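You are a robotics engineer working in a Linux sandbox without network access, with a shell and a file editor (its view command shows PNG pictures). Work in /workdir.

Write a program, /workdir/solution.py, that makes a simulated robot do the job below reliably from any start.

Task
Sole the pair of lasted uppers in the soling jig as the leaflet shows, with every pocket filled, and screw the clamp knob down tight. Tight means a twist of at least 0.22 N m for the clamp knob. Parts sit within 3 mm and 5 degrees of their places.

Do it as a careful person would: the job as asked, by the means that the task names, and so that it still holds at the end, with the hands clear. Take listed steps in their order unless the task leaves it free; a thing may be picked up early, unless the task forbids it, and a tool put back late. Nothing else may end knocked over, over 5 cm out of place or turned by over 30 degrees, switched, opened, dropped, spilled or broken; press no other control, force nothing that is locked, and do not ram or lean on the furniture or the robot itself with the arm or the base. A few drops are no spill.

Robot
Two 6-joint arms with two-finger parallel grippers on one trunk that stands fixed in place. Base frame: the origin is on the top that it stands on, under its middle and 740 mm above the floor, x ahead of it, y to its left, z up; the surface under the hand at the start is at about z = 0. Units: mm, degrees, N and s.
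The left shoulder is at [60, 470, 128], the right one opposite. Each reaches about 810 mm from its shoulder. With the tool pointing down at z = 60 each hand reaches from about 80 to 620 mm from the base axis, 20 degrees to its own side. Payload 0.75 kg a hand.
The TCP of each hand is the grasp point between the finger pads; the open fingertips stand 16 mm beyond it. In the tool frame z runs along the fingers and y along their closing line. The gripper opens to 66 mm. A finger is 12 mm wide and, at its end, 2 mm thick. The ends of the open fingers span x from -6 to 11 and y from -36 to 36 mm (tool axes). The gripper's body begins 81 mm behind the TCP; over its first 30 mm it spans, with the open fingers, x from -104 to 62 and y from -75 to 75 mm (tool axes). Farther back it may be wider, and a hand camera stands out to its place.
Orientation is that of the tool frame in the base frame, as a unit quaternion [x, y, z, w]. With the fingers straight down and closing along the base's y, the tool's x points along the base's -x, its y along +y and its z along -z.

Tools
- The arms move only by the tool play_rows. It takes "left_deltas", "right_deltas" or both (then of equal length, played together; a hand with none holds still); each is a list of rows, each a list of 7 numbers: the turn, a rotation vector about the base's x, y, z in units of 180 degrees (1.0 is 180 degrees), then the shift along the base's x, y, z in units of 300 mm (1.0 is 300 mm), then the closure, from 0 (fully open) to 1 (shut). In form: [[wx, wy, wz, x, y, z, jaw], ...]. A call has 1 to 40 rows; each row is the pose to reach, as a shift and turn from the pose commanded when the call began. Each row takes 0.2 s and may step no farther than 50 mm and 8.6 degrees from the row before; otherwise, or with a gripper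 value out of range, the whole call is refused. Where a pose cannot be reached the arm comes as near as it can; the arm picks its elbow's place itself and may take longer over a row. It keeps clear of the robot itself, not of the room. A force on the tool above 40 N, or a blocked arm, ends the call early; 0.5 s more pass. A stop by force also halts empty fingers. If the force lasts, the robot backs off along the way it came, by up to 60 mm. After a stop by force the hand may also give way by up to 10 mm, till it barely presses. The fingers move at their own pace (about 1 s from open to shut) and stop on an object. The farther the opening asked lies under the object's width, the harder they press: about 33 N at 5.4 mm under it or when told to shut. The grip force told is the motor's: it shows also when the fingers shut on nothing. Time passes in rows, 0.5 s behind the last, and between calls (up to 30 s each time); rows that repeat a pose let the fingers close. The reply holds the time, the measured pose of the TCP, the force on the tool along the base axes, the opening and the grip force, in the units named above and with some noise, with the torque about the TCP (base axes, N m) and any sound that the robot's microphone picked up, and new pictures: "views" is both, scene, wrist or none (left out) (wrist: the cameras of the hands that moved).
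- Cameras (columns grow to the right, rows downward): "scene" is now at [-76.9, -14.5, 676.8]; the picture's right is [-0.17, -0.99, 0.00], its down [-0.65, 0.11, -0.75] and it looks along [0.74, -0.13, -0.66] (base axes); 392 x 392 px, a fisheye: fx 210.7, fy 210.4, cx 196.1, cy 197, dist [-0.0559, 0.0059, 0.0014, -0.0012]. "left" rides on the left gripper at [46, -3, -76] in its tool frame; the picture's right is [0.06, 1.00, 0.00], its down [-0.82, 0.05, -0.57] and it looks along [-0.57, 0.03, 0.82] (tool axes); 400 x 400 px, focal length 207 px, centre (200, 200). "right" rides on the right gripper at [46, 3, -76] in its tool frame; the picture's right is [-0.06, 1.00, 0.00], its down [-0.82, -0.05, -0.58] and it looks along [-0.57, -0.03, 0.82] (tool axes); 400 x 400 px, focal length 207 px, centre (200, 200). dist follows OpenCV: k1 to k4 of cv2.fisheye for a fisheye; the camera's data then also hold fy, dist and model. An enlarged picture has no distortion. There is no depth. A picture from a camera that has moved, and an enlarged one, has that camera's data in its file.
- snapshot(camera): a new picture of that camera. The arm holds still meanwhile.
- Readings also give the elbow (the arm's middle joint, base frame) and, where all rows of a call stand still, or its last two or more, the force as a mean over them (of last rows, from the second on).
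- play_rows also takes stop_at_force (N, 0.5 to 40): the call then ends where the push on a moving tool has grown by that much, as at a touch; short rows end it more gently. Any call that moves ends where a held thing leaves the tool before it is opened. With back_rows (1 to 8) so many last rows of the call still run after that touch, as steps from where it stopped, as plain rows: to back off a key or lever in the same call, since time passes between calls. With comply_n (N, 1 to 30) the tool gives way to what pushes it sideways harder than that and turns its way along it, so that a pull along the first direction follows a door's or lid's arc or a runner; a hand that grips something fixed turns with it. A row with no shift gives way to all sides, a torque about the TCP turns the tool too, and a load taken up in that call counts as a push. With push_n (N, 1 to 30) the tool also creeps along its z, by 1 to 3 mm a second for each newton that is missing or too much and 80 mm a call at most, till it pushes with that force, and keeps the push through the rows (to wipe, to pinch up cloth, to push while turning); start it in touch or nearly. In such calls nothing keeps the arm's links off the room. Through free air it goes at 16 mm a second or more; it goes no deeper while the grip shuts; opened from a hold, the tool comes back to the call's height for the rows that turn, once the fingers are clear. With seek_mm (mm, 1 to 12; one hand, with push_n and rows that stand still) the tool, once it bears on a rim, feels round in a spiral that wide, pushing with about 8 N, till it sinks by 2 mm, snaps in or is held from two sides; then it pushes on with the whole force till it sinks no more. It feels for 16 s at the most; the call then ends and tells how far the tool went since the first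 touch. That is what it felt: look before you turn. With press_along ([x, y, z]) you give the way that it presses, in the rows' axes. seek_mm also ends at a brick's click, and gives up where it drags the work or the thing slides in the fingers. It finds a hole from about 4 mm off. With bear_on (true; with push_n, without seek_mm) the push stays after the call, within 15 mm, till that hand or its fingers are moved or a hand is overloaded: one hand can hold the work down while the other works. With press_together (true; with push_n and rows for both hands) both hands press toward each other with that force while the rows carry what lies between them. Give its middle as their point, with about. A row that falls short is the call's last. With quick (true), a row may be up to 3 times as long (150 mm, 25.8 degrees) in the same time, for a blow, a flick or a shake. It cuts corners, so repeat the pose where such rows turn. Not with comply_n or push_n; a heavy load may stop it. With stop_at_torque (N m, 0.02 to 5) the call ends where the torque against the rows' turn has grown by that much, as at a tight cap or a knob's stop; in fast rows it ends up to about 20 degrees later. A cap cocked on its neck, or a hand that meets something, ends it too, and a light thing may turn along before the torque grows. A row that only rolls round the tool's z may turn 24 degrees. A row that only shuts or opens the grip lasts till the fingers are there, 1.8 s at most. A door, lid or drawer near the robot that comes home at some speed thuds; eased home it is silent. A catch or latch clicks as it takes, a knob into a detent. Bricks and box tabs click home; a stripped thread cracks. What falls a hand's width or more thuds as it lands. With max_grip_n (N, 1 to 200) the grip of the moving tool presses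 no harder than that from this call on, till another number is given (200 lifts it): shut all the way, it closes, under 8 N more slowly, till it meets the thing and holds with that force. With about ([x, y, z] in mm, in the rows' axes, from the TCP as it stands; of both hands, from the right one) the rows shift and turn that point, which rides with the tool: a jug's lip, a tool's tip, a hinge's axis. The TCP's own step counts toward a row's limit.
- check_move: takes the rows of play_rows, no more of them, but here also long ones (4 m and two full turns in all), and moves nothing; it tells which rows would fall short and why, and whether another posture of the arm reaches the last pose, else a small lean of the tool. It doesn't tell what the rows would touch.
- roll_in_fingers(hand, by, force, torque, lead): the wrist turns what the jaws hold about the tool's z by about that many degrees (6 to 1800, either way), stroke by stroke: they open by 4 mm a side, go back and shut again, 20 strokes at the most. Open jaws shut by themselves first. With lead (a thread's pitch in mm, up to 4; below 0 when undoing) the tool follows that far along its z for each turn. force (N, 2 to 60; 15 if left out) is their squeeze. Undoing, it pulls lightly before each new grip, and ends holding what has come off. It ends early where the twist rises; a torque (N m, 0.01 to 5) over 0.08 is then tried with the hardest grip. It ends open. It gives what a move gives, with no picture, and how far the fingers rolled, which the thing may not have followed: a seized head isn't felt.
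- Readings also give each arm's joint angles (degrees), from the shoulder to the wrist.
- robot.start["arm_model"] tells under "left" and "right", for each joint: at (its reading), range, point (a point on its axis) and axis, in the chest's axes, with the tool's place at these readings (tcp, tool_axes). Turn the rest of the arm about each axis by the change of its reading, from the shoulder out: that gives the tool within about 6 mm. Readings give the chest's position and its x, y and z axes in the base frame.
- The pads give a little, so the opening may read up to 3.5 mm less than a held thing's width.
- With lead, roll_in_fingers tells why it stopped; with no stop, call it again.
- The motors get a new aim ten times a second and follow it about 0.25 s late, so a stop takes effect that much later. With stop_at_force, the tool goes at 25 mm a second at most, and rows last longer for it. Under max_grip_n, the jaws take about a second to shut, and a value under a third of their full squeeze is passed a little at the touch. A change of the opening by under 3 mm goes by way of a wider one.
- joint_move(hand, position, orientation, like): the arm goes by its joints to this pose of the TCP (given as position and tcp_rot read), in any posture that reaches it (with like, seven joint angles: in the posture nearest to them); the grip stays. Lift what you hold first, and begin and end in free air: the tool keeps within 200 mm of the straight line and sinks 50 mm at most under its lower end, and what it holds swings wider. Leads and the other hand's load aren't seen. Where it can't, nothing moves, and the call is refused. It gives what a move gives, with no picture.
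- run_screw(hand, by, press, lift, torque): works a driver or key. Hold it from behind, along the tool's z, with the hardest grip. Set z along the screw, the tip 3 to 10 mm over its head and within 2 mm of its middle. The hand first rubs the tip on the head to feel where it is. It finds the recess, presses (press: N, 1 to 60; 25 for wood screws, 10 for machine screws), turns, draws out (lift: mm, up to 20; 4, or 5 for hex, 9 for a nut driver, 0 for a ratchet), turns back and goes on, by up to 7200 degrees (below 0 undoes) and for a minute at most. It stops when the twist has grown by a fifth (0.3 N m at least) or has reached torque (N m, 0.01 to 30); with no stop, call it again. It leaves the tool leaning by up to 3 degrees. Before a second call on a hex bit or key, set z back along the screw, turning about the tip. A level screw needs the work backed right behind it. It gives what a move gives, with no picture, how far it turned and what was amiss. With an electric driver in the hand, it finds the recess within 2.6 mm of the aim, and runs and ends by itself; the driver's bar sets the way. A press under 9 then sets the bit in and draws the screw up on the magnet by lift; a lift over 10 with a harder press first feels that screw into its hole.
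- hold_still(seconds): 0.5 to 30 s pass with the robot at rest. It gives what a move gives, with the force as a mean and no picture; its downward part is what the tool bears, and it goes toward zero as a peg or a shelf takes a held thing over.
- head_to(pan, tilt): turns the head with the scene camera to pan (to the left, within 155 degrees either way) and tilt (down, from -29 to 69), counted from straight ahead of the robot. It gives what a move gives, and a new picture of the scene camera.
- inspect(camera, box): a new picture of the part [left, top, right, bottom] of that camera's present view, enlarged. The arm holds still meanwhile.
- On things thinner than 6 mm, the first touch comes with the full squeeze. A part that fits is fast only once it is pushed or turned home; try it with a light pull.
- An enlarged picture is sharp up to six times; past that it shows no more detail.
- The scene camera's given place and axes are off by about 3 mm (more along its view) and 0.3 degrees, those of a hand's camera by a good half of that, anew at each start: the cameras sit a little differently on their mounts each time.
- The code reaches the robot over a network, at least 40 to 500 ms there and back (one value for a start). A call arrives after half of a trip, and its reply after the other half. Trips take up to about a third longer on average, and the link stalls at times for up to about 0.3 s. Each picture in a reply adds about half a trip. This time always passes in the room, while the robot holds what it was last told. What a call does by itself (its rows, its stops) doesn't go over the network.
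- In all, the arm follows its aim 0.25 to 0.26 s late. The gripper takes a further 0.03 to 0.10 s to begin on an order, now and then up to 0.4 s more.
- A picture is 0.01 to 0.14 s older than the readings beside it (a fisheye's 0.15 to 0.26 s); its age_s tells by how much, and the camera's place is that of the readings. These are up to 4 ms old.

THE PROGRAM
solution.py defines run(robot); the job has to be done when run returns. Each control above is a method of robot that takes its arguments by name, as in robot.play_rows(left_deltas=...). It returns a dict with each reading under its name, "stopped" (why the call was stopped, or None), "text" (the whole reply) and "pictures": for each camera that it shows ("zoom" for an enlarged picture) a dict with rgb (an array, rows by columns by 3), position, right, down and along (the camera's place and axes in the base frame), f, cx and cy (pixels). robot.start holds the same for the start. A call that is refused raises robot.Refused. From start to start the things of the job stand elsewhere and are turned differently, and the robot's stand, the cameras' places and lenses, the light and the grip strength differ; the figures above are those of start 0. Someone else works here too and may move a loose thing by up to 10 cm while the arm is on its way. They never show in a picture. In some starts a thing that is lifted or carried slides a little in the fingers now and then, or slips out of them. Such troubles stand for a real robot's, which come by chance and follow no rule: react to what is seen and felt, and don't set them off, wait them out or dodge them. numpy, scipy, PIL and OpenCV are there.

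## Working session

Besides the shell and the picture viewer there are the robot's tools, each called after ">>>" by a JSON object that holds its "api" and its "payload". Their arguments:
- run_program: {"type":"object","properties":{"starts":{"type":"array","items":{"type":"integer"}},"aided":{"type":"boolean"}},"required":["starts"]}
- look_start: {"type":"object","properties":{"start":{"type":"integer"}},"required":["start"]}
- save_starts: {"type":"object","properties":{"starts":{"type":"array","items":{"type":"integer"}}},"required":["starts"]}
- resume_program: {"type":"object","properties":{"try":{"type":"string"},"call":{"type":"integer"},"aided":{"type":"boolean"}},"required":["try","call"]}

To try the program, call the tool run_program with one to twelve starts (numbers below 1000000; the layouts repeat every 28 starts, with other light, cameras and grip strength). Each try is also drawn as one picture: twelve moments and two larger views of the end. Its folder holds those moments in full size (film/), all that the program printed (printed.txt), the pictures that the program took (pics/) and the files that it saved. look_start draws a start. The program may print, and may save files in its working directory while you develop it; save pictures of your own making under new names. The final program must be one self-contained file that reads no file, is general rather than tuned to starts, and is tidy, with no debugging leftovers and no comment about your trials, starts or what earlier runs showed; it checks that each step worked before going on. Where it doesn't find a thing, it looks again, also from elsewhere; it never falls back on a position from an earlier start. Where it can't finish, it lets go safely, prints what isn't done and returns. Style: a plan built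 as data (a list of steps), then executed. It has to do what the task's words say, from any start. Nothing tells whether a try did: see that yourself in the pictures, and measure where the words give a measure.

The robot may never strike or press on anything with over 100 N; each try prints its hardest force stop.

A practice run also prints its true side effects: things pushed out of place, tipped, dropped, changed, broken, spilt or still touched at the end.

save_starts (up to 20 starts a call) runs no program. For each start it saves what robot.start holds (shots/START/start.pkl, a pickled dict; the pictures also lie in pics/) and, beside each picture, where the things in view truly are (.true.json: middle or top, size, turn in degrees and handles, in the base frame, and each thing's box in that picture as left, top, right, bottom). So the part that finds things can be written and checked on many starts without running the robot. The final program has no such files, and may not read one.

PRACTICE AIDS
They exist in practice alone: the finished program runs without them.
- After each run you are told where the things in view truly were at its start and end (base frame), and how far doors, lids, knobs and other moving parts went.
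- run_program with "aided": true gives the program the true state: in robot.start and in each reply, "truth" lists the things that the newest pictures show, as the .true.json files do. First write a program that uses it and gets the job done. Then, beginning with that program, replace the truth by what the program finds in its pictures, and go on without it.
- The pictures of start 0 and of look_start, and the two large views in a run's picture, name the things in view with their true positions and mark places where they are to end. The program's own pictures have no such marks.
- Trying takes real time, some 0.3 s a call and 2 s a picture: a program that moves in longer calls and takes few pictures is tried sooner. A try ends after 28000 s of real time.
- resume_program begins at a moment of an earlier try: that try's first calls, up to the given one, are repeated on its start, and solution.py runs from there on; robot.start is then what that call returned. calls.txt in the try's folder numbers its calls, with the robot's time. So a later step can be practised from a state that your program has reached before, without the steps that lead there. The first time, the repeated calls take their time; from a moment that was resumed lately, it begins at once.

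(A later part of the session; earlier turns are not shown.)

```bash
cd /workdir && python - <<'EOF'
import cv2, numpy as np
ims=[cv2.imread(f'runs/034_start19/L{n:03d}.jpg') for n in (54,55,60,65)]
cv2.imwrite('/tmp/m.png', np.vstack([np.hstack(ims[:2]),np.hstack(ims[2:])]))
EOF
awk '/== tightening/{f=1} f{print}' runs/034_start1/out.txt | grep -v "   tw" | cut -c1-200 | head -24
```

```text
== tightening call 592 t 1289
  wrench right 0.0
  L275 amp knob 19:0.67/64 sur 4.5 arm [-1.3  0.5  0.3] own [ 0.8 -0.  -0.1  0.   0.  -0. ]
  L276 amp knob 19:0.66/64 sur 4.5 arm [-1.3  0.5  0.3] own [ 0.7  0.  -0.2  0.   0.  -0. ]
  L277 amp knob 19:0.66/64 sur 4.5 arm [-1.3  0.5  0.3] own [ 0.7  0.  -0.2  0.   0.  -0. ]
  L278 ress bar 18:0.67/198 sur 4.0 arm [-0.  -0.1  0.2] own [ 0.2  0.2  0.  -0.  -0.  -0.1]
   bar -0.2 [-40.6   0.2 124.9]
  gap 0.0 -> 35.2 30.6N z 176.4 F [ 1.63  2.54 -1.52]
   stroke 299 -0.01 [-0.7 -0.4 34.5] 144.8
  gap 47.5 -> 47.4 0.1N z 180.4 F [-5.76 -8.26 -5.5 ]
  L279 amp knob 19:0.67/70 sur 3.2 arm [ 0.1  0.2 -0.3] own [ 0.  -0.   1.3  0.  -0.  -0. ]
  L280 amp knob 19:0.67/70 sur 3.2 arm [ 0.1  0.2 -0.3] own [ 0.  -0.   1.3  0.  -0.  -0. ]
  L281 amp knob 19:0.67/70 sur 3.2 arm [ 0.1  0.2 -0.3] own [ 0.  -0.   1.3  0.  -0.  -0. ]
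  L282 ress bar 18:0.73/196 sur 8.1 arm [ 0.6 -0.4  0.2] own [-0.3  0.2 -0.   0.   0.   0.1]
   bar -0.1 [-40.9  -0.1 124.9]
  gap 0.0 -> 35.0 29.8N z 168.5 F [10.04 15.32  3.13]
   stroke 300 0.08 [-0.  -0.2 22.3] 145.3
  gap 47.5 -> 47.2 0.0N z 168.8 F [ 6.02  8.57 -1.7 ]
  L283 amp knob 19:0.60/75 sur 8.1 arm [ 0.3 -0.1  1. ] own [-0.  -0.   1.2  0.   0.  -0. ]
  L284 amp knob 19:0.60/75 sur 8.1 arm [ 0.3 -0.1  1. ] own [-0.  -0.   1.2  0.   0.  -0. ]
  L285 amp knob 19:0.60/75 sur 8.1 arm [ 0.3 -0.1  1. ] own [-0.  -0.   1.2  0.   0.  -0. ]
  L286 ress bar 18:0.69/202 sur 4.4 arm [ 0.  -0.  -0.4] own [-0.4 -0.4 -0.   0.   0.  -0.2]
   bar -0.3 [-40.5  -0.3 124.9]
  gap 0.0 -> 35.1 29.9N z 170.3 F [10.14 15.59  3.06]
```

View /tmp/m.png

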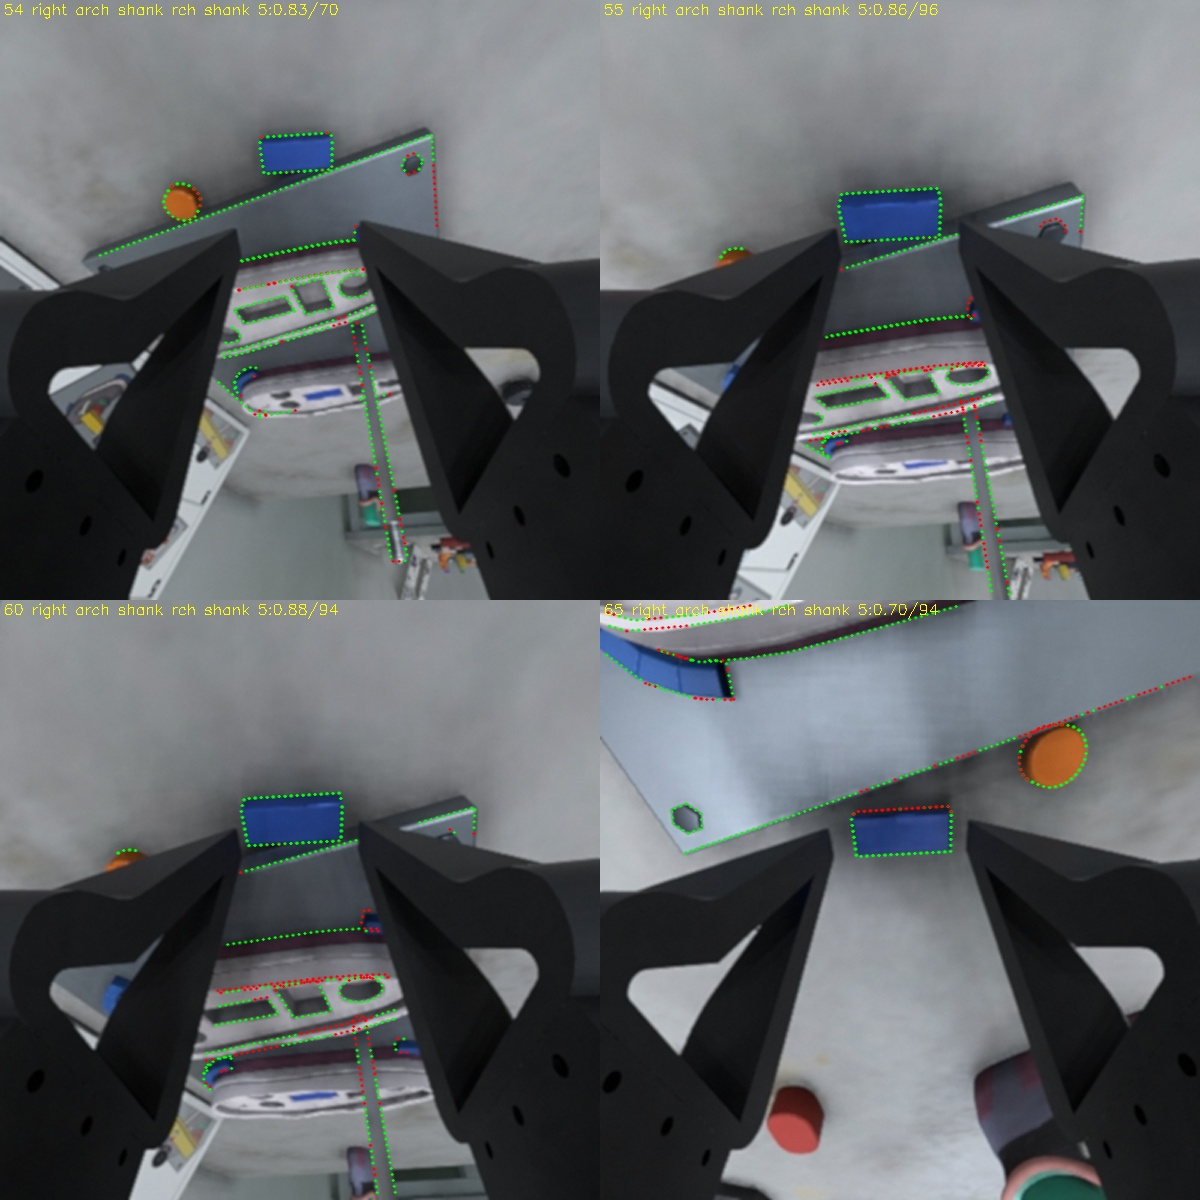

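```bash
cd /workdir && sed -n '128,140p;160,168p' runs/034_start19/calls.txt | cut -c1-260; ls runs/034_start19 | grep -v "^L" | head -20; sed -n '592,604p' runs/034_start1/calls.txt | cut -c1-260; sed -n 1,210p src/d_shapes.py
```

```text
128 296.8 s play_rows
129 302.8 s play_rows
130 307.3 s play_rows
131 307.7 s snapshot
132 309.8 s play_rows
133 310.2 s snapshot
134 311.7 s play_rows
135 313.2 s play_rows
136 314.3 s play_rows
137 315.3 s play_rows
138 316.3 s play_rows
139 318.0 s play_rows
140 320.5 s play_rows
160 363.9 s play_rows
161 365.4 s play_rows
162 366.7 s play_rows
163 367.8 s play_rows
164 368.9 s play_rows
165 370.1 s play_rows
166 371.9 s play_rows
167 373.8 s play_rows
168 374.9 s joint_move
calls.txt
film
film.png
log.pkl
out.txt
pics
printed.txt
solution.py
592 1288.9 s snapshot
593 1296.0 s play_rows
594 1296.2 s snapshot
595 1303.2 s snapshot
596 1318.2 s play_rows
597 1319.3 s play_rows
598 1328.1 s play_rows
599 1330.7 s play_rows
600 1331.8 s play_rows
601 1340.4 s play_rows
602 1341.6 s play_rows
603 1341.7 s snapshot
604 1348.9 s snapshot


# ---------------------------------------------------------------- the hand, the jig and the parts

def look_of(*rgb):
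    """The colour weighting that is blind to every shade of this colour, and rises toward grey."""
    colour = unit(np.array(rgb, float))
    look = 1 - colour.sum() * colour
    return tuple(look / np.abs(look).max())


def tint_of(*rgb):
    """The colour weighting that is blind to every grey, and rises away from this colour."""
    look = np.mean(rgb) - np.array(rgb, float)
    return tuple(look / np.abs(look).max())


DARK, BRIGHT = (1 / 3, 1 / 3, 1 / 3), (-1 / 3, -1 / 3, -1 / 3)
BLUE, TEAL, GREEN, MAGENTA = (50, 95, 190), (50, 185, 145), (50, 145, 70), (165, 82, 115)
YELLOW, ORANGE, RED, PINK = (215, 180, 45), (230, 125, 40), (185, 52, 42), (215, 135, 130)

FINGERTIP = np.array([[8.4, 0.0, 17.7], [-1.3, 0.0, 16.3]])
FINGER_EDGE = np.array([[14.04, 14.82, -12], [8.41, 0.48, 17.67], [-1.23, -0.07, 16.27], [-21.52, 5.53, -40]])
FINGER_BLADE = np.vstack([FINGERTIP, FINGERTIP + [0, 2, 0], [[-26, 6, -52], [-26, 26, -52], [18, 4, -37], [18, 24, -37]]])
FINGER_ROOT = np.array([[x, y, z] for x, z in ((18, -37), (27, -43), (29, -54), (18, -80), (-26, -52), (-22, -80))
                        for y in (4.5, 27)])
FINGERS = {side: Shape(2.0).line((FINGER_EDGE * [1, side, 1])[::side], DARK, closed=False)
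           .solid(np.maximum(FINGER_BLADE, [-99, 2.9, -99]) * [1, side, 1]).solid(FINGER_ROOT * [1, side, 1]) for side in (-1, 1)}
FINGER_SKIN = np.vstack([skin(FINGER_BLADE, 2.5), skin(FINGER_ROOT, 6)])
BODY_SKIN = np.vstack([skin(prism(outline, low, high), 7) for outline, low, high in (
    (rectangle(46, 152), -105, -71), (rectangle(42, 24, 43), -100, -63),
    (rectangle(84, 46, -63), -140, -90), (circle(38, 8), -235, -105))])


def hand_points(gap):
    """Points on the hand, in the tool frame."""
    finger = FINGER_SKIN + [0, gap / 2, 0]
    return np.vstack([finger, finger * [1, -1, 1], BODY_SKIN])


Grip = namedtuple('Grip', 'x y yaw width tips cost')
ROUGH = 3.4  # a grip that costs this much or more only serves to move a part about the table
Colour = namedtuple('Colour', 'hue saturation brightness relief', defaults=[0])


class Kind:
    """One sort of thing, in its own frame with z = 0 at its underside.

    shapes, sunk: what the cameras see of it, free and in its place.  blocks: (outline, height), the room that it takes.
    grips: where the fingertips may close on it.  turns: the turns about z that leave it the same.
    colour and patch: the tint, relative to the table's, and the (outline, height) that it is found by.
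    """

    def __init__(self, name, shapes, blocks, grips=(), turns=(0,), colour=None, patch=None):
        self.name, self.shapes, self.blocks, self.grips, self.turns = name, shapes, blocks, grips, turns
        self.colour, self.patch, self.sunk = colour, patch or blocks[0], shapes
        self.middle = np.r_[(self.patch[0].min(0) + self.patch[0].max(0)) / 2, 0]
        self.height = max(height for _, height in blocks)
        self.length = np.ptp(blocks[0][0], axis=0).max()
        self.round = turns == ANY_TURN
        if grips:
            self.skin, self.feet = skin(prism(blocks[0][0], 0, 3), 7), skin(prism(grown(blocks[0][0], -3), 0, 0.1), 4)


ANY_TURN, HALF_TURN = tuple(range(0, 360, 15)), (0, 180)

PLATE_TOP = 12.0
STUD_X, STUD_RADIUS, STUD_TOP = -41.4, 3.8, 151.7
HEEL_ARC = np.array([[-59.6, 86.0], [-66.8, 83.5], [-75.2, 78.0], [-80.9, 69.5], [-82.0, 62.2],
                     [-80.8, 54.8], [-76.1, 47.2], [-67.9, 41.4], [-59.8, 38.2]])
TOE_ARC = np.array([[58.6, 26.8], [68.4, 29.1], [77.0, 33.8], [83.0, 40.3], [86.2, 47.8], [86.7, 55.4],
                    [85.9, 62.2], [82.3, 69.7], [75.5, 77.0], [69.1, 81.3], [61.2, 85.4]])
LETTERS = {'left': [[10.9, 69.5], [-10.7, 69.4], [-11.1, 53.2], [-7.3, 53.4], [-7.3, 65.1], [10.9, 65.1]],
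           'right': [[9.2, -54.2], [-9.0, -54.1], [-9.3, -57.9], [-2.1, -57.9], [-2.7, -62.8], [-9.0, -66.8], [-10.5, -72.5],
                     [-2.0, -66.5], [1.0, -69.5], [4.6, -70.3], [7.8, -68.7], [9.6, -64.5]]}
LEFT_SOLE = np.array([
    [-77.0, -6.7], [-73.0, -11.8], [-66.3, -16.5], [-54.7, -19.9], [-43.0, -22.2], [-30.2, -23.6], [-16.4, -25.1],
    [-2.4, -26.6], [11.6, -28.0], [25.6, -29.2], [38.9, -30.0], [48.6, -30.1], [58.8, -29.0], [66.8, -26.0],
    [72.9, -21.9], [76.7, -17.0], [78.5, -11.6], [78.7, -5.1], [77.1, 1.5], [73.0, 7.4], [65.2, 13.6], [54.2, 19.2],
    [42.6, 23.4], [30.7, 26.8], [20.5, 28.1], [11.2, 27.8], [-1.9, 26.5], [-15.8, 25.0], [-29.6, 23.5], [-42.0, 22.0],
    [-53.2, 19.7], [-64.9, 16.7], [-72.7, 11.8], [-76.7, 6.9], [-78.3, 2.2], [-78.3, -1.9]])
SOLE_WIDTHS = ((-25, 48.5), (-12, 50.9), (0, 53.3), (12, 55.7))
OUTSOLE_FLOOR, MIDSOLE_BED, POCKET_DEPTH = 3.0, 17.0, 10.0
ROUND_POCKETS, LIGHT_POCKET, SHANK_POCKET = ((-53.1, -0.1), (40.15, 7.95), (40.15, -13.95)), (-27.45, -0.1), (5.0, -0.1)
NECK, NECK_TOP, CAP_SEAT = (-43.7, -1.05), 81.7, 75.0
UPPER_LINES = ([[-16.7, 17.3, 44.4], [-13.4, 13.2, 49.2], [-9.0, 7.8, 54.7], [-7.2, -0.2, 57.0],
                [-8.4, -8.4, 55.2], [-11.8, -13.3, 51.1], [-15.4, -17.9, 46.8]],
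               [[-1.1, -18.4, 41.7], [2.4, -13.7, 45.6], [5.0, -8.3, 48.9], [5.9, -0.3, 50.4],
                [4.7, 7.4, 48.6], [0.3, 15.8, 43.0], [-4.1, 18.1, 39.6]],
               [[50.1, -25.1, 11.6], [61.6, -21.5, 13.8], [68.8, -15.8, 14.7], [71.1, -8.6, 14.6],
                [69.6, -0.7, 14.0], [63.2, 5.8, 14.5], [52.6, 13.0, 13.1]])
BAR_SEAT, THREAD_START = 125.0, 145.0


def jig_kind():
    arcs, plate, stud = Shape(), Shape(-1.0), Shape()
    outline = rectangle(207.7, 248.1)
    blocks = [(outline, PLATE_TOP), (circle(STUD_RADIUS + 1, 12, STUD_X), STUD_TOP + 2)]
    for middle in (HEEL_ARC, TOE_ARC, mirrored(HEEL_ARC), mirrored(TOE_ARC)):
        along = unit(np.gradient(middle, axis=0))
        out = np.c_[along[:, 1], -along[:, 0]]
        blocks.append((np.vstack([middle + 4.2 * out, (middle - 4.2 * out)[::-1]]), PLATE_TOP + 6))
        for k in range(len(middle) - 1):
            m, n = middle[k:k + 2], out[k:k + 2]
            arcs.piece(np.vstack([prism(m + 4.16 * n, PLATE_TOP, PLATE_TOP + 5.86), prism(m - 4.16 * n, PLATE_TOP, PLATE_TOP + 4.16),
                                  at_height(m - 2.46 * n, PLATE_TOP + 5.86)]), look_of(*BLUE), group='arcs')
    plate.line(at_height(outline, PLATE_TOP), DARK, True, 0.5).solid(prism(outline, -5, PLATE_TOP))
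    for x, y in rectangle(188, 228):
        plate.piece(prism(circle(4.83, 6, x, y), PLATE_TOP, PLATE_TOP + 1.5), DARK)
    for letter in LETTERS.values():
        plate.line(at_height(letter, PLATE_TOP), DARK)
    rod = prism(circle(STUD_RADIUS, 16, STUD_X), PLATE_TOP, STUD_TOP)
    return Kind('jig', [arcs, plate, stud.piece(rod, DARK, True).solid(rod)], blocks)


def leaflet_kind(lean=0.53):
    """The leaflet leans back from its lower edge, whose middle is its origin."""
    corners = np.array([[262 * lean, 210, 264], [0, 210, 2], [0, -210, 2], [262 * lean, -210, 264]])
    sheet = Shape().line(corners, BRIGHT, closed=False).solid(np.vstack([corners, corners + [20, 0, 0]]))
    steps = [(rectangle(196 - z * lean, 424, 97 + z * lean / 2), z + 10) for z in range(0, 260, 10)]
    return Kind('leaflet', [sheet], steps)


def sided(side, points):
    return np.array(points, float) if side == 'left' else mirrored(points)


def sole_grips(extra, tips, rim, floor):
    """Across the whole sole or, where there is no room beside it, on its rim."""
    across = [Grip(x, 0, yaw, width + extra, tips, abs(x) / 25) for x, width in SOLE_WIDTHS for yaw in HALF_TURN]
    edge = (dict(SOLE_WIDTHS)[0] + extra - rim) / 2
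    return across + [Grip(0, sign * edge, yaw + 5.5 * sign, rim, floor + 0.8, 9) for sign in (-1, 1) for yaw in HALF_TURN]


def sole_edge(side, margin, z):
    return at_height(sided(side, grown(LEFT_SOLE, margin)), z)


def outsole_kind(side):
    outline, inner = (sole_edge(side, margin, 0)[:, :2] for margin in (1.4, -1.58))
    letter = np.array(LETTERS[side])
    letter = 0.47 * (letter - (letter.min(0) + letter.max(0)) / 2) - [2.3, 0.4]
    shape = Shape(0.5).piece(np.vstack([sole_edge(side, 2.0, 3.0), sole_edge(side, 1.38, 8.6)]), look_of(*MAGENTA), weight=0.6)
    shape.piece(np.vstack([sole_edge(side, 1.38, 3.0), sole_edge(side, 1.3, 8.9)]), tint_of(*MAGENTA), weight=0.6)
    shape.line(at_height(inner, 7.0), DARK, weight=0.3).line(at_height(letter, 3.95), BRIGHT, weight=2).solid(prism(outline, -1.5, 7))
    return Kind(side + ' outsole', [shape], [(outline, OUTSOLE_FLOOR), (band(outline, inner), 9)], sole_grips(2.8, 2.5, 2.9, OUTSOLE_FLOOR),
                colour=Colour(28, 0.22, (-1.6, 0.2)), patch=(outline, 6))


def midsole_kind(side):
    outline, inner = (sole_edge(side, margin, 0)[:, :2] for margin in (0.9, -2.66))
    shape = Shape(-0.3)
    for pocket in [circle(9.5, 20, *centre) for centre in ROUND_POCKETS] + [rectangle(18.9, 26.8, *LIGHT_POCKET),
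                                                                            rectangle(35.0, 15.3, *SHANK_POCKET)]:
        shape.line(at_height(sided(side, pocket), 17.3), DARK)
    shape.line(at_height(inner, 21.2), DARK, weight=0.3).line(sole_edge(side, -0.5, 23.9), BRIGHT, weight=0.4)
    shape.solid(prism(outline, -1, MIDSOLE_BED - 1.2))
    return Kind(side + ' midsole', [shape], [(outline, MIDSOLE_BED), (band(outline, inner), 23)], sole_grips(2.6, 13, 3.5, MIDSOLE_BED),
                colour=Colour(None, 0.3, (-0.9, 2.0), 0.04), patch=(outline, 18))


def upper_kind(side):
    centre = np.multiply(NECK, [1, SIDES[side]])
    base, neck = sided(side, grown(LEFT_SOLE, -4)), oval(38.8, 18.6, 2.71) + centre
    peg = np.vstack([prism(neck, 50, NECK_TOP - 1.5), at_height(grown(neck, -1.5), NECK_TOP)])
    ring, angle = oval(49.9, 25.3, 2.28, -1.0, 16) + centre, np.arange(16) * np.pi / 8
    rise = 55.2 + 1.8 * np.cos(angle) + 5.4 * np.cos(2 * angle) - 0.4 * np.cos(3 * angle)
    collar = np.vstack([np.c_[grown(ring, 3.1 * c), rise + 3.1 * s] for c, s in circle(1.0, 12)[[-2, -1, 0, 1, 2, 3]]])
    *strap, toe = (sided(side, line) for line in UPPER_LINES)
    bulk = np.vstack([prism(base, 1, 10), toe, collar, *strap, [[-73, 0, 30], [-62, 14, 30], [-62, -14, 30]]])
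    top = Shape(1).piece(peg, look_of(*TEAL), group='neck').piece(np.c_[grown(ring, -2.3), rise], tint_of(*TEAL), group='neck', weight=0.3).solid(peg)
    body = Shape(1).piece(collar, tint_of(*PINK), weight=0.5).line(toe, DARK, closed=False).solid(bulk - [0, 0, 4])
    body.piece(prism(base, 1, 8), DARK, True, 'body', 0.5).piece(bulk, DARK, group='body', weight=0)
    for edge in strap:
        body.line(edge, BRIGHT, closed=False)
    blocks = [(base, 24), (oval(120, 48, 3, -16), 42), (oval(84, 38, 3, -34), 58), (grown(ring, 3), 64), (neck, NECK_TOP)]
    return Kind('lasted ' + side + ' upper', [top, body], blocks, [Grip(*centre, yaw, 18.5, 67, 0) for yaw in HALF_TURN],
                colour=Colour(-173, 0.5, (-1.6, 0.4)), patch=(grown(neck, 3), 75))


def block_kind(name, outline, height, bevel, rgb, colour, turns, tips, hole=0.0):
    """A part that is one bevelled prism, held across its middle."""
    body = bevelled(outline, height, bevel)
    shape = Shape(0.3).piece(body, look_of(*rgb) if rgb else DARK).solid(body)
    if rgb:
        shape.piece(body, tint_of(*rgb), weight=0.5)
    if hole:
        shape.line(at_height(circle(hole), height - 0.5), DARK, weight=3 if turns == ANY_TURN else 1)
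    length, width = np.ptp(outline, axis=0)
    grips = [Grip(0, 0, 0, width, tips, 1.5 * (width > length + 1))]
    if length > FULL_GAP:
        grips += [Grip(x, 0, 0, width, tips, ROUGH + abs(x) / 25) for x in (-50, -25, 25, 50)]
    elif turns == HALF_TURN:
        grips.append(Grip(0, 0, 90, length, tips, 0 if length < 40 else ROUGH))
    if height == POCKET_DEPTH:
        grips += [grip._replace(tips=height, cost=ROUGH + 3) for grip in grips]
    kind = Kind(name, [shape], [(outline, height)], grips, turns, colour)
    if height == POCKET_DEPTH:
        kind.sunk = [Shape().line(at_height(grown(outline, -bevel / 4), height - bevel / 2), look_of(*rgb))]
    return kind


JIG, LEAFLET = jig_kind(), leaflet_kind()
OUTSOLE, MIDSOLE, UPPER = ({side: make(side) for side in SIDES} for make in (outsole_kind, midsole_kind, upper_kind))
SHANK = block_kind('arch shank', rectangle(33.7, 13.85), 10, 0.45, BLUE, Colour(124, 0.45, (-2, 0.3)), HALF_TURN, 5)
LIGHT = block_kind('heel light', rectangle(17.7, 25.6), 10, 0.7, GREEN, Colour(-143, 0.35, (-2, 0.3)), HALF_TURN, 5)
PAD = block_kind('cushion pad', circle(8.83), 10, 1.0, ORANGE, Colour(-57, 0.45, (-1.5, 0.4)), ANY_TURN, 5)
CAP = block_kind('press cap', oval(48.6, 28.3, 2.67), 18, 1.0, RED, Colour(-5, 0.5, (-2, 0.2)), HALF_TURN, 5)
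BAR = block_kind('press bar', rectangle(155.5, 27.6), 12, 0.3, YELLOW, Colour(-84, 0.55, (-1.2, 0.6)), HALF_TURN, 2.5, 4.7)
KNOB = block_kind('clamp knob', circle(17.75), 18, 1.0, None, Colour(None, 0.4, (-4, -0.55)), ANY_TURN, 5, 4.3)
```

>>> {"api": "run_program", "payload": {"starts": [28,33,35,37,40,43,45,46,47,38,36,42]}}

```text
start 28: the program ran to its end; ended at 1345 s after 512 calls; force stops 0; side effects: none; picture: runs/038_start28/film.png
truly, at the start (base frame, mm): left outsole middle [169.0, 303.0, 5.0], turned -84.0 degrees; left midsole middle [506.0, 463.0, 11.0], turned 35.0 degrees; lasted left upper middle [311.0, 294.0, 41.0], turned 77.0 degrees; cushion pad middle [321.0, 474.0, 5.0], turned -79.0 degrees; heel light middle [445.0, 204.0, 5.0], turned 13.0 degrees; arch shank middle [293.0, 429.0, 5.0], turned 92.0 degrees; press cap middle [174.0, 69.0, 9.0], turned -106.0 degrees; right outsole middle [348.0, -154.0, 5.0], turned 8.0 degrees; right midsole middle [380.0, -260.0, 11.0], turned 15.0 degrees; lasted right upper middle [318.0, -397.0, 41.0], turned -4.0 degrees; cushion pad middle [249.0, -297.0, 5.0], turned 46.0 degrees; heel light middle [233.0, -208.0, 5.0], turned 122.0 degrees; arch shank middle [271.0, -474.0, 5.0], turned -98.0 degrees; press cap middle [125.0, -168.0, 9.0], turned 60.0 degrees; press bar middle [575.0, -226.0, 6.0], turned -160.0 degrees; clamp knob middle [225.0, -149.0, 9.0], turned 78.0 degrees
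truly, at the end (base frame, mm): left outsole middle [363.0, 91.0, 16.0], turned 0.0 degrees; left midsole middle [363.0, 91.0, 27.0], turned 0.0 degrees; lasted left upper middle [363.0, 91.0, 73.0], turned 0.0 degrees; cushion pad middle [309.0, 92.0, 27.0], turned 130.0 degrees; heel light middle [335.0, 92.0, 27.0], turned 0.0 degrees; arch shank middle [368.0, 93.0, 27.0], turned 0.0 degrees; press cap middle [320.0, 93.0, 116.0], turned -180.0 degrees; right outsole middle [363.0, -30.0, 16.0], turned 0.0 degrees; right midsole middle [363.0, -30.0, 27.0], turned 0.0 degrees; lasted right upper middle [363.0, -29.0, 73.0], turned 0.0 degrees; press cap middle [320.0, -30.0, 115.0], turned -179.0 degrees; press bar middle [319.0, 30.0, 131.0], turned -90.0 degrees; clamp knob middle [318.0, 30.0, 146.0], turned -122.0 degrees; left cavity frame middle [388.0, -789.0, 14.0], turned -90.0 degrees
END calls 512 t 1344.9 real 2083

start 33: the program ran to its end; ended at 1489 s after 517 calls; force stops 0; side effects: none; picture: runs/038_start33/film.png
truly, at the start (base frame, mm): left outsole middle [432.0, 189.0, 5.0], turned 2.0 degrees; left midsole middle [448.0, 334.0, 11.0], turned -3.0 degrees; lasted left upper middle [502.0, 467.0, 41.0], turned 148.0 degrees; cushion pad middle [273.0, -79.0, 5.0], turned 105.0 degrees; cushion pad middle [296.0, 247.0, 5.0], turned 27.0 degrees; cushion pad middle [321.0, 157.0, 5.0], turned -59.0 degrees; heel light middle [266.0, 137.0, 5.0], turned 117.0 degrees; arch shank middle [352.0, 399.0, 5.0], turned 174.0 degrees; press cap middle [267.0, 345.0, 9.0], turned 155.0 degrees; right outsole middle [412.0, -210.0, 5.0], turned -178.0 degrees; right midsole middle [574.0, -318.0, 11.0], turned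 17.0 degrees; lasted right upper middle [423.0, -505.0, 41.0], turned -45.0 degrees; cushion pad middle [251.0, -137.0, 5.0], turned 81.0 degrees; cushion pad middle [224.0, -242.0, 5.0], turned -35.0 degrees; press cap middle [155.0, -60.0, 9.0], turned -33.0 degrees; press bar middle [584.0, -464.0, 6.0], turned 122.0 degrees
truly, at the end (base frame, mm): left outsole middle [412.0, 41.0, 16.0], turned 0.0 degrees; left midsole middle [412.0, 40.0, 27.0], turned 0.0 degrees; lasted left upper middle [411.0, 39.0, 73.0], turned 0.0 degrees; cushion pad middle [358.0, 41.0, 27.0], turned -102.0 degrees; cushion pad middle [452.0, 49.0, 27.0], turned -59.0 degrees; heel light middle [384.0, 41.0, 27.0], turned 0.0 degrees; arch shank middle [416.0, 41.0, 27.0], turned -1.0 degrees; press cap middle [367.0, 41.0, 116.0], turned 1.0 degrees; right outsole middle [413.0, -80.0, 16.0], turned 0.0 degrees; right midsole middle [413.0, -80.0, 27.0], turned 0.0 degrees; lasted right upper middle [412.0, -80.0, 73.0], turned 0.0 degrees; press cap middle [369.0, -80.0, 115.0], turned -179.0 degrees; press bar middle [369.0, -20.0, 131.0], turned -89.0 degrees; clamp knob middle [369.0, -20.0, 146.0], turned -18.0 degrees
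END calls 517 t 1488.4 real 2248

start 35: the program ran to its end; ended at 1791 s after 596 calls; force stops 0; side effects: none; picture: runs/038_start35/film.png
truly, at the start (base frame, mm): left outsole middle [328.0, 239.0, 5.0], turned 172.0 degrees; left midsole middle [397.0, 326.0, 11.0], turned 0.0 degrees; lasted left upper middle [497.0, 429.0, 41.0], turned 18.0 degrees; cushion pad middle [210.0, 105.0, 5.0], turned 90.0 degrees; cushion pad middle [286.0, 346.0, 5.0], turned 100.0 degrees; cushion pad middle [203.0, -27.0, 5.0], turned -103.0 degrees; heel light middle [335.0, 522.0, 5.0], turned 79.0 degrees; press cap middle [148.0, 302.0, 9.0], turned -154.0 degrees; right outsole middle [367.0, -195.0, 5.0], turned -2.0 degrees; right midsole middle [390.0, -280.0, 11.0], turned -2.0 degrees; lasted right upper middle [204.0, -416.0, 41.0], turned 158.0 degrees; cushion pad middle [258.0, -258.0, 5.0], turned 48.0 degrees; cushion pad middle [325.0, -120.0, 5.0], turned -119.0 degrees; heel light middle [364.0, -385.0, 5.0], turned -163.0 degrees; arch shank middle [499.0, -389.0, 5.0], turned 114.0 degrees; press cap middle [221.0, -172.0, 9.0], turned -164.0 degrees
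truly, at the end (base frame, mm): left outsole middle [363.0, 90.0, 16.0], turned 0.0 degrees; left midsole middle [363.0, 90.0, 27.0], turned 0.0 degrees; lasted left upper middle [362.0, 90.0, 73.0], turned 0.0 degrees; press cap middle [318.0, 90.0, 115.0], turned 0.0 degrees; right outsole middle [362.0, -30.0, 16.0], turned 0.0 degrees; right midsole middle [362.0, -30.0, 27.0], turned 0.0 degrees; lasted right upper middle [362.0, -29.0, 73.0], turned 0.0 degrees; press cap middle [319.0, -30.0, 116.0], turned 0.0 degrees; press bar middle [318.0, 30.0, 131.0], turned 91.0 degrees; clamp knob middle [319.0, 30.0, 145.0], turned 130.0 degrees; left cavity frame middle [388.0, -789.0, 14.0], turned -90.0 degrees
press bar: the press bar is not where it should be
press bar: the press bar is not where it should be
press bar: the press bar is not where it should be
END calls 596 t 1790.9 real 2509

start 37: the program ran to its end; ended at 1562 s after 557 calls; force stops 0; side effects: none; picture: runs/038_start37/film.png
truly, at the start (base frame, mm): left outsole middle [441.0, 173.0, 5.0], turned 7.0 degrees; left midsole middle [447.0, 291.0, 11.0], turned 0.0 degrees; lasted left upper middle [480.0, 485.0, 41.0], turned 172.0 degrees; cushion pad middle [585.0, 256.0, 5.0], turned -87.0 degrees; cushion pad middle [250.0, 56.0, 5.0], turned 102.0 degrees; cushion pad middle [241.0, 125.0, 5.0], turned 23.0 degrees; arch shank middle [617.0, 302.0, 5.0], turned -165.0 degrees; press cap middle [112.0, 167.0, 9.0], turned -66.0 degrees; right outsole middle [449.0, -197.0, 5.0], turned 3.0 degrees; right midsole middle [486.0, -371.0, 11.0], turned 89.0 degrees; lasted right upper middle [288.0, -469.0, 41.0], turned -57.0 degrees; cushion pad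 middle [452.0, -259.0, 5.0], turned -180.0 degrees; cushion pad middle [229.0, -270.0, 5.0], turned 179.0 degrees; heel light middle [347.0, -323.0, 5.0], turned -93.0 degrees; arch shank middle [483.0, -515.0, 5.0], turned 153.0 degrees; press cap middle [295.0, -302.0, 9.0], turned 98.0 degrees
truly, at the end (base frame, mm): left outsole middle [412.0, 40.0, 17.0], turned 0.0 degrees; left midsole middle [412.0, 40.0, 27.0], turned 0.0 degrees; lasted left upper middle [411.0, 40.0, 73.0], turned 0.0 degrees; cushion pad middle [357.0, 41.0, 27.0], turned -144.0 degrees; arch shank middle [416.0, 41.0, 27.0], turned 180.0 degrees; press cap middle [367.0, 42.0, 116.0], turned 180.0 degrees; right outsole middle [413.0, -80.0, 16.0], turned 0.0 degrees; right midsole middle [413.0, -80.0, 27.0], turned 0.0 degrees; lasted right upper middle [413.0, -79.0, 73.0], turned 0.0 degrees; press bar middle [369.0, -21.0, 131.0], turned -90.0 degrees; clamp knob middle [368.0, -20.0, 146.0], turned 13.0 degrees
END calls 557 t 1562.1 real 2440

start 40: the program ran to its end; ended at 1910 s after 705 calls; force stops 0; side effects: none; picture: runs/038_start40/film.png
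truly, at the start (base frame, mm): left outsole middle [422.0, 166.0, 5.0], turned -6.0 degrees; left midsole middle [161.0, 279.0, 11.0], turned -90.0 degrees; lasted left upper middle [498.0, 326.0, 41.0], turned 57.0 degrees; cushion pad middle [332.0, 256.0, 5.0], turned 36.0 degrees; cushion pad middle [374.0, 353.0, 5.0], turned 122.0 degrees; cushion pad middle [243.0, 29.0, 5.0], turned 176.0 degrees; arch shank middle [292.0, 192.0, 5.0], turned -127.0 degrees; press cap middle [246.0, 263.0, 9.0], turned 108.0 degrees; right outsole middle [399.0, -200.0, 5.0], turned 3.0 degrees; right midsole middle [415.0, -298.0, 11.0], turned -7.0 degrees; lasted right upper middle [342.0, -488.0, 41.0], turned 76.0 degrees; cushion pad middle [306.0, -373.0, 5.0], turned 123.0 degrees; cushion pad middle [215.0, -343.0, 5.0], turned -29.0 degrees; heel light middle [273.0, -203.0, 5.0], turned 178.0 degrees; press cap middle [115.0, 92.0, 9.0], turned 122.0 degrees; press bar middle [578.0, -460.0, 6.0], turned -101.0 degrees
truly, at the end (base frame, mm): left outsole middle [413.0, 40.0, 17.0], turned 0.0 degrees; left midsole middle [413.0, 40.0, 27.0], turned 1.0 degrees; lasted left upper middle [578.0, 293.0, 41.0], turned 67.0 degrees; cushion pad middle [332.0, 256.0, 5.0], turned 36.0 degrees; cushion pad middle [374.0, 353.0, 5.0], turned 122.0 degrees; heel light middle [395.0, 246.0, 5.0], turned 160.0 degrees; arch shank middle [247.0, 148.0, 5.0], turned -90.0 degrees; press cap middle [246.0, 263.0, 9.0], turned 108.0 degrees; right midsole middle [413.0, -80.0, 27.0], turned 0.0 degrees; lasted right upper middle [342.0, -488.0, 41.0], turned 76.0 degrees; cushion pad middle [306.0, -373.0, 5.0], turned 123.0 degrees; cushion pad middle [177.0, -403.0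, 5.0], turned -77.0 degrees; cushion pad middle [215.0, -343.0, 5.0], turned -29.0 degrees; heel light middle [273.0, -203.0, 5.0], turned 178.0 degrees; arch shank middle [497.0, -389.0, 5.0], turned 149.0 degrees; press cap middle [115.0, 92.0, 9.0], turned 122.0 degrees
rch shank does not go into its place
left arch shank: the arch shank does not go into its place
left arch shank: the arch shank does not go into its place
left arch shank: the arch shank does not go into its place
left arch shank: the arch shank does not go into its place
left arch shank: the arch shank does not go into its place
left arch shank: the arch shank does not go into its place
Not done: left arch shank, right arch shank, left heel light, right heel light, left heel pad, left outer pad, left inner pad, right heel pad, right outer pad, right inner pad, left upper, right upper, left cap, right cap, press bar, clamp knob, tightening, checking the clamp
END calls 705 t 1909.5 real 2294

start 43: the program ran to its end; ended at 1563 s after 611 calls; force stops 0; side effects: none; picture: runs/038_start43/film.png
truly, at the start (base frame, mm): left outsole middle [380.0, 157.0, 5.0], turned 2.0 degrees; left midsole middle [538.0, 305.0, 11.0], turned 163.0 degrees; lasted left upper middle [385.0, 471.0, 41.0], turned 130.0 degrees; cushion pad middle [314.0, -172.0, 5.0], turned -25.0 degrees; cushion pad middle [292.0, 224.0, 5.0], turned 5.0 degrees; heel light middle [243.0, -61.0, 5.0], turned 40.0 degrees; arch shank middle [199.0, 214.0, 5.0], turned 107.0 degrees; press cap middle [359.0, 258.0, 9.0], turned -123.0 degrees; right outsole middle [437.0, -214.0, 5.0], turned 0.0 degrees; right midsole middle [425.0, -305.0, 11.0], turned -4.0 degrees; lasted right upper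 middle [461.0, -445.0, 41.0], turned 128.0 degrees; cushion pad middle [297.0, -330.0, 5.0], turned -136.0 degrees; cushion pad middle [328.0, -468.0, 5.0], turned -120.0 degrees; arch shank middle [284.0, -399.0, 5.0], turned 89.0 degrees; press cap middle [198.0, -334.0, 9.0], turned -51.0 degrees; press bar middle [625.0, -421.0, 6.0], turned -5.0 degrees
truly, at the end (base frame, mm): left midsole middle [411.0, 40.0, 27.0], turned 0.0 degrees; lasted left upper middle [411.0, 41.0, 73.0], turned 0.0 degrees; press cap middle [367.0, 42.0, 115.0], turned 179.0 degrees; right outsole middle [412.0, -80.0, 16.0], turned 0.0 degrees; right midsole middle [412.0, -80.0, 27.0], turned 0.0 degrees; lasted right upper middle [411.0, -79.0, 73.0], turned 0.0 degrees; press bar middle [368.0, -20.0, 130.0], turned 90.0 degrees; clamp knob middle [369.0, -20.0, 145.0], turned -18.0 degrees
right outsole: the move ended early: stopped in row 4 (right hand): the held thing left the tool; the commanded pose is now the measured one
left inner pad: the fingers did not close on the cushion pad
END calls 611 t 1563.3 real 2443

start 45: the program ran to its end; ended at 1527 s after 589 calls; force stops 0; side effects: none; picture: runs/038_start45/film.png
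truly, at the start (base frame, mm): left outsole middle [387.0, 224.0, 5.0], turned 0.0 degrees; left midsole middle [322.0, 319.0, 11.0], turned -177.0 degrees; lasted left upper middle [578.0, 414.0, 41.0], turned 81.0 degrees; cushion pad middle [358.0, 405.0, 5.0], turned -102.0 degrees; heel light middle [345.0, 450.0, 5.0], turned 117.0 degrees; arch shank middle [259.0, 423.0, 5.0], turned 121.0 degrees; press cap middle [95.0, 299.0, 9.0], turned -17.0 degrees; right outsole middle [304.0, -432.0, 5.0], turned 150.0 degrees; right midsole middle [336.0, -223.0, 11.0], turned 9.0 degrees; lasted right upper middle [580.0, -304.0, 41.0], turned -18.0 degrees; heel light middle [188.0, -103.0, 5.0], turned 145.0 degrees; arch shank middle [98.0, -319.0, 5.0], turned -113.0 degrees; press cap middle [102.0, -175.0, 9.0], turned -178.0 degrees; press bar middle [519.0, -458.0, 6.0], turned -119.0 degrees; clamp knob middle [140.0, 221.0, 9.0], turned -69.0 degrees; soling leaflet middle [591.0, 39.0, 133.0], turned -90.0 degrees
truly, at the end (base frame, mm): left outsole middle [363.0, 90.0, 16.0], turned 0.0 degrees; left midsole middle [363.0, 90.0, 27.0], turned 0.0 degrees; lasted left upper middle [363.0, 89.0, 73.0], turned 0.0 degrees; press cap middle [319.0, 89.0, 116.0], turned -179.0 degrees; right midsole middle [362.0, -30.0, 27.0], turned 0.0 degrees; lasted right upper middle [362.0, -29.0, 73.0], turned 0.0 degrees; press cap middle [318.0, -30.0, 115.0], turned -179.0 degrees; press bar middle [319.0, 30.0, 131.0], turned -90.0 degrees; clamp knob middle [318.0, 30.0, 146.0], turned 17.0 degrees; left cavity frame middle [388.0, -789.0, 14.0], turned -90.0 degrees
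right outer pad: the cushion pad has swung in the fingers
right upper: the move ended early: stopped in row 9 (right hand): the held thing left the tool; the commanded pose is now the measured one
END calls 589 t 1527.0 real 2381

start 46: the program ran to its end; ended at 1363 s after 524 calls; force stops 0; side effects: none; picture: runs/038_start46/film.png
truly, at the start (base frame, mm): left outsole middle [448.0, 156.0, 5.0], turned -6.0 degrees; left midsole middle [437.0, 323.0, 11.0], turned -29.0 degrees; lasted left upper middle [634.0, 426.0, 41.0], turned 37.0 degrees; cushion pad middle [250.0, -103.0, 5.0], turned 89.0 degrees; cushion pad middle [253.0, 267.0, 5.0], turned -116.0 degrees; heel light middle [219.0, 456.0, 5.0], turned -35.0 degrees; arch shank middle [281.0, 226.0, 5.0], turned 0.0 degrees; press cap middle [184.0, 180.0, 9.0], turned 154.0 degrees; right outsole middle [436.0, -219.0, 5.0], turned 2.0 degrees; right midsole middle [164.0, -276.0, 11.0], turned -74.0 degrees; lasted right upper middle [415.0, -370.0, 41.0], turned 168.0 degrees; cushion pad middle [203.0, -80.0, 5.0], turned 157.0 degrees; cushion pad middle [286.0, -435.0, 5.0], turned 90.0 degrees; cushion pad middle [320.0, -295.0, 5.0], turned 28.0 degrees; heel light middle [559.0, -274.0, 5.0], turned 116.0 degrees; arch shank middle [499.0, -287.0, 5.0], turned 152.0 degrees
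truly, at the end (base frame, mm): left outsole middle [412.0, 40.0, 16.0], turned 0.0 degrees; left midsole middle [412.0, 40.0, 27.0], turned 0.0 degrees; lasted left upper middle [411.0, 40.0, 73.0], turned -1.0 degrees; cushion pad middle [358.0, 41.0, 27.0], turned 22.0 degrees; arch shank middle [416.0, 41.0, 27.0], turned 180.0 degrees; press cap middle [368.0, 42.0, 116.0], turned -1.0 degrees; right outsole middle [413.0, -80.0, 16.0], turned 0.0 degrees; right midsole middle [413.0, -80.0, 27.0], turned 0.0 degrees; lasted right upper middle [413.0, -79.0, 73.0], turned 0.0 degrees; press cap middle [370.0, -80.0, 115.0], turned 1.0 degrees; press bar middle [369.0, -20.0, 131.0], turned -90.0 degrees; clamp knob middle [368.0, -20.0, 146.0], turned 43.0 degrees
END calls 524 t 1362.5 real 2214

start 47: the program ran to its end; ended at 1515 s after 564 calls; force stops 0; side effects: none; picture: runs/038_start47/film.png
truly, at the start (base frame, mm): left outsole middle [451.0, 165.0, 5.0], turned -7.0 degrees; left midsole middle [617.0, 295.0, 11.0], turned 20.0 degrees; lasted left upper middle [443.0, 443.0, 41.0], turned 98.0 degrees; cushion pad middle [303.0, 169.0, 5.0], turned -71.0 degrees; heel light middle [236.0, -1.0, 5.0], turned 30.0 degrees; arch shank middle [340.0, 466.0, 5.0], turned -133.0 degrees; press cap middle [93.0, 179.0, 9.0], turned 110.0 degrees; right outsole middle [436.0, -216.0, 5.0], turned 0.0 degrees; right midsole middle [660.0, -447.0, 11.0], turned 74.0 degrees; lasted right upper middle [447.0, -321.0, 41.0], turned 8.0 degrees; cushion pad middle [435.0, -154.0, 5.0], turned 133.0 degrees; cushion pad middle [207.0, -259.0, 5.0], turned 52.0 degrees; heel light middle [239.0, -529.0, 5.0], turned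 60.0 degrees; arch shank middle [367.0, -157.0, 5.0], turned -17.0 degrees; press cap middle [258.0, -322.0, 9.0], turned -101.0 degrees; press bar middle [507.0, -523.0, 6.0], turned -131.0 degrees
truly, at the end (base frame, mm): left outsole middle [413.0, 40.0, 16.0], turned 0.0 degrees; left midsole middle [413.0, 40.0, 27.0], turned 1.0 degrees; lasted left upper middle [414.0, 40.0, 73.0], turned 0.0 degrees; cushion pad middle [454.0, 49.0, 27.0], turned 121.0 degrees; press cap middle [371.0, 42.0, 116.0], turned 1.0 degrees; right outsole middle [413.0, -80.0, 16.0], turned 0.0 degrees; right midsole middle [413.0, -80.0, 27.0], turned 0.0 degrees; lasted right upper middle [413.0, -79.0, 73.0], turned 0.0 degrees; press cap middle [370.0, -80.0, 115.0], turned 0.0 degrees; press bar middle [369.0, -21.0, 131.0], turned -90.0 degrees; clamp knob middle [368.0, -20.0, 146.0], turned 17.0 degrees
right midsole: the pose is out of reach
left heel light: the heel light is not where it should be
END calls 564 t 1514.7 real 2352

start 38: the program ran to its end; ended at 1627 s after 726 calls; force stops 0; side effects: none; picture: runs/038_start38/film.png
truly, at the start (base frame, mm): left outsole middle [343.0, 159.0, 5.0], turned 1.0 degrees; left midsole middle [266.0, 308.0, 11.0], turned 180.0 degrees; lasted left upper middle [411.0, 448.0, 41.0], turned 68.0 degrees; cushion pad middle [226.0, 436.0, 5.0], turned -9.0 degrees; heel light middle [193.0, 42.0, 5.0], turned -170.0 degrees; arch shank middle [136.0, 299.0, 5.0], turned -134.0 degrees; press cap middle [157.0, 188.0, 9.0], turned -144.0 degrees; right outsole middle [292.0, -214.0, 5.0], turned 171.0 degrees; right midsole middle [556.0, -372.0, 11.0], turned 71.0 degrees;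 lasted right upper middle [277.0, -498.0, 41.0], turned -86.0 degrees; cushion pad middle [247.0, -381.0, 5.0], turned 90.0 degrees; heel light middle [457.0, -277.0, 5.0], turned -84.0 degrees; arch shank middle [109.0, -357.0, 5.0], turned 92.0 degrees; press cap middle [53.0, -327.0, 9.0], turned -147.0 degrees; press bar middle [398.0, -447.0, 6.0], turned 109.0 degrees; clamp knob middle [138.0, 116.0, 9.0], turned -62.0 degrees
truly, at the end (base frame, mm): left outsole middle [313.0, 41.0, 16.0], turned 0.0 degrees; left midsole middle [313.0, 40.0, 27.0], turned 1.0 degrees; lasted left upper middle [314.0, 40.0, 73.0], turned 1.0 degrees; press cap middle [271.0, 39.0, 116.0], turned 1.0 degrees; right midsole middle [313.0, -81.0, 27.0], turned 0.0 degrees; lasted right upper middle [312.0, -81.0, 73.0], turned 0.0 degrees; press cap middle [268.0, -82.0, 115.0], turned 180.0 degrees; press bar middle [269.0, -20.0, 131.0], turned -90.0 degrees; clamp knob middle [269.0, -20.0, 146.0], turned -10.0 degrees; left cavity frame middle [338.0, -839.0, 14.0], turned -90.0 degrees
right upper: the lasted right upper is not where it should be
END calls 726 t 1627.3 real 2472

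start 36: the program ran to its end; ended at 1157 s after 455 calls; force stops 0; side effects: none; picture: runs/038_start36/film.png
truly, at the start (base frame, mm): left outsole middle [427.0, 170.0, 5.0], turned 1.0 degrees; left midsole middle [549.0, 259.0, 11.0], turned -2.0 degrees; lasted left upper middle [478.0, 364.0, 41.0], turned -11.0 degrees; cushion pad middle [217.0, 266.0, 5.0], turned 71.0 degrees; cushion pad middle [190.0, 414.0, 5.0], turned 177.0 degrees; cushion pad middle [294.0, 477.0, 5.0], turned 60.0 degrees; heel light middle [398.0, 445.0, 5.0], turned -96.0 degrees; press cap middle [156.0, 83.0, 9.0], turned -51.0 degrees; right outsole middle [432.0, -242.0, 5.0], turned -5.0 degrees; right midsole middle [511.0, -452.0, 11.0], turned -90.0 degrees; lasted right upper middle [274.0, -463.0, 41.0], turned -65.0 degrees; cushion pad middle [237.0, -160.0, 5.0], turned -33.0 degrees; cushion pad middle [207.0, -261.0, 5.0], turned 78.0 degrees; cushion pad middle [283.0, -194.0, 5.0], turned 123.0 degrees; arch shank middle [263.0, -85.0, 5.0], turned -27.0 degrees; press cap middle [262.0, 115.0, 9.0], turned 176.0 degrees
truly, at the end (base frame, mm): left outsole middle [412.0, 41.0, 17.0], turned 1.0 degrees; left midsole middle [412.0, 42.0, 27.0], turned 1.0 degrees; lasted left upper middle [478.0, 364.0, 41.0], turned -11.0 degrees; cushion pad middle [452.0, 30.0, 27.0], turned -156.0 degrees; cushion pad middle [453.0, 52.0, 27.0], turned -89.0 degrees; cushion pad middle [358.0, 42.0, 27.0], turned 150.0 degrees; heel light middle [384.0, 43.0, 27.0], turned 0.0 degrees; arch shank middle [417.0, 43.0, 27.0], turned 0.0 degrees; press cap middle [156.0, 83.0, 9.0], turned -51.0 degrees; right outsole middle [413.0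, -80.0, 17.0], turned 0.0 degrees; right midsole middle [413.0, -80.0, 27.0], turned 0.0 degrees; lasted right upper middle [274.0, -463.0, 41.0], turned -65.0 degrees; cushion pad middle [207.0, -261.0, 5.0], turned 78.0 degrees; cushion pad middle [283.0, -194.0, 5.0], turned 123.0 degrees; heel light middle [384.0, -81.0, 27.0], turned 180.0 degrees; arch shank middle [418.0, -80.0, 27.0], turned 180.0 degrees
left inner pad: the cushion pad is not flush with its pocket
left inner pad: the fingers did not close on the cushion pad
left inner pad: the fingers did not close on the cushion pad
left inner pad: the fingers did not close on the cushion pad
left inner pad: the fingers did not close on the cushion pad
left inner pad: the fingers did not close on the cushion pad
left inner pad: the fingers did not close on the cushion pad
left inner pad: the fingers did not close on the cushion pad
Not done: left inner pad, right heel pad, right outer pad, right inner pad, left upper, right upper, left cap, right cap, press bar, clamp knob, tightening, checking the clamp
END calls 455 t 1157.1 real 1473

start 42: the program ran to its end; ended at 1406 s after 569 calls; force stops 0; side effects: none; picture: runs/038_start42/film.png
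truly, at the start (base frame, mm): left outsole middle [264.0, 153.0, 5.0], turned 167.0 degrees; left midsole middle [471.0, 277.0, 11.0], turned -21.0 degrees; lasted left upper middle [203.0, 326.0, 41.0], turned 179.0 degrees; cushion pad middle [273.0, 48.0, 5.0], turned 29.0 degrees; cushion pad middle [312.0, 468.0, 5.0], turned 56.0 degrees; cushion pad middle [313.0, 236.0, 5.0], turned 140.0 degrees; arch shank middle [396.0, 185.0, 5.0], turned -175.0 degrees; press cap middle [324.0, 351.0, 9.0], turned 104.0 degrees; right outsole middle [344.0, -217.0, 5.0], turned -1.0 degrees; right midsole middle [418.0, -313.0, 11.0], turned -1.0 degrees; lasted right upper middle [183.0, -316.0, 41.0], turned 158.0 degrees; cushion pad middle [551.0, -258.0, 5.0], turned -165.0 degrees; cushion pad middle [389.0, -474.0, 5.0], turned -33.0 degrees; cushion pad middle [412.0, -157.0, 5.0], turned 29.0 degrees; heel light middle [571.0, -478.0, 5.0], turned 26.0 degrees; arch shank middle [213.0, -418.0, 5.0], turned 24.0 degrees
truly, at the end (base frame, mm): left midsole middle [413.0, 40.0, 27.0], turned 0.0 degrees; lasted left upper middle [412.0, 40.0, 73.0], turned 0.0 degrees; cushion pad middle [359.0, 40.0, 27.0], turned 138.0 degrees; cushion pad middle [453.0, 49.0, 27.0], turned -104.0 degrees; press cap middle [369.0, 40.0, 116.0], turned 0.0 degrees; right outsole middle [413.0, -81.0, 16.0], turned 0.0 degrees; right midsole middle [414.0, -82.0, 27.0], turned 1.0 degrees; lasted right upper middle [414.0, -82.0, 73.0], turned 1.0 degrees; press cap middle [371.0, -84.0, 115.0], turned -179.0 degrees; press bar middle [369.0, -20.0, 131.0], turned -90.0 degrees; clamp knob middle [369.0, -20.0, 146.0], turned 16.0 degrees
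right arch shank: the arch shank has swung in the fingers
END calls 569 t 1405.7 real 2232
```

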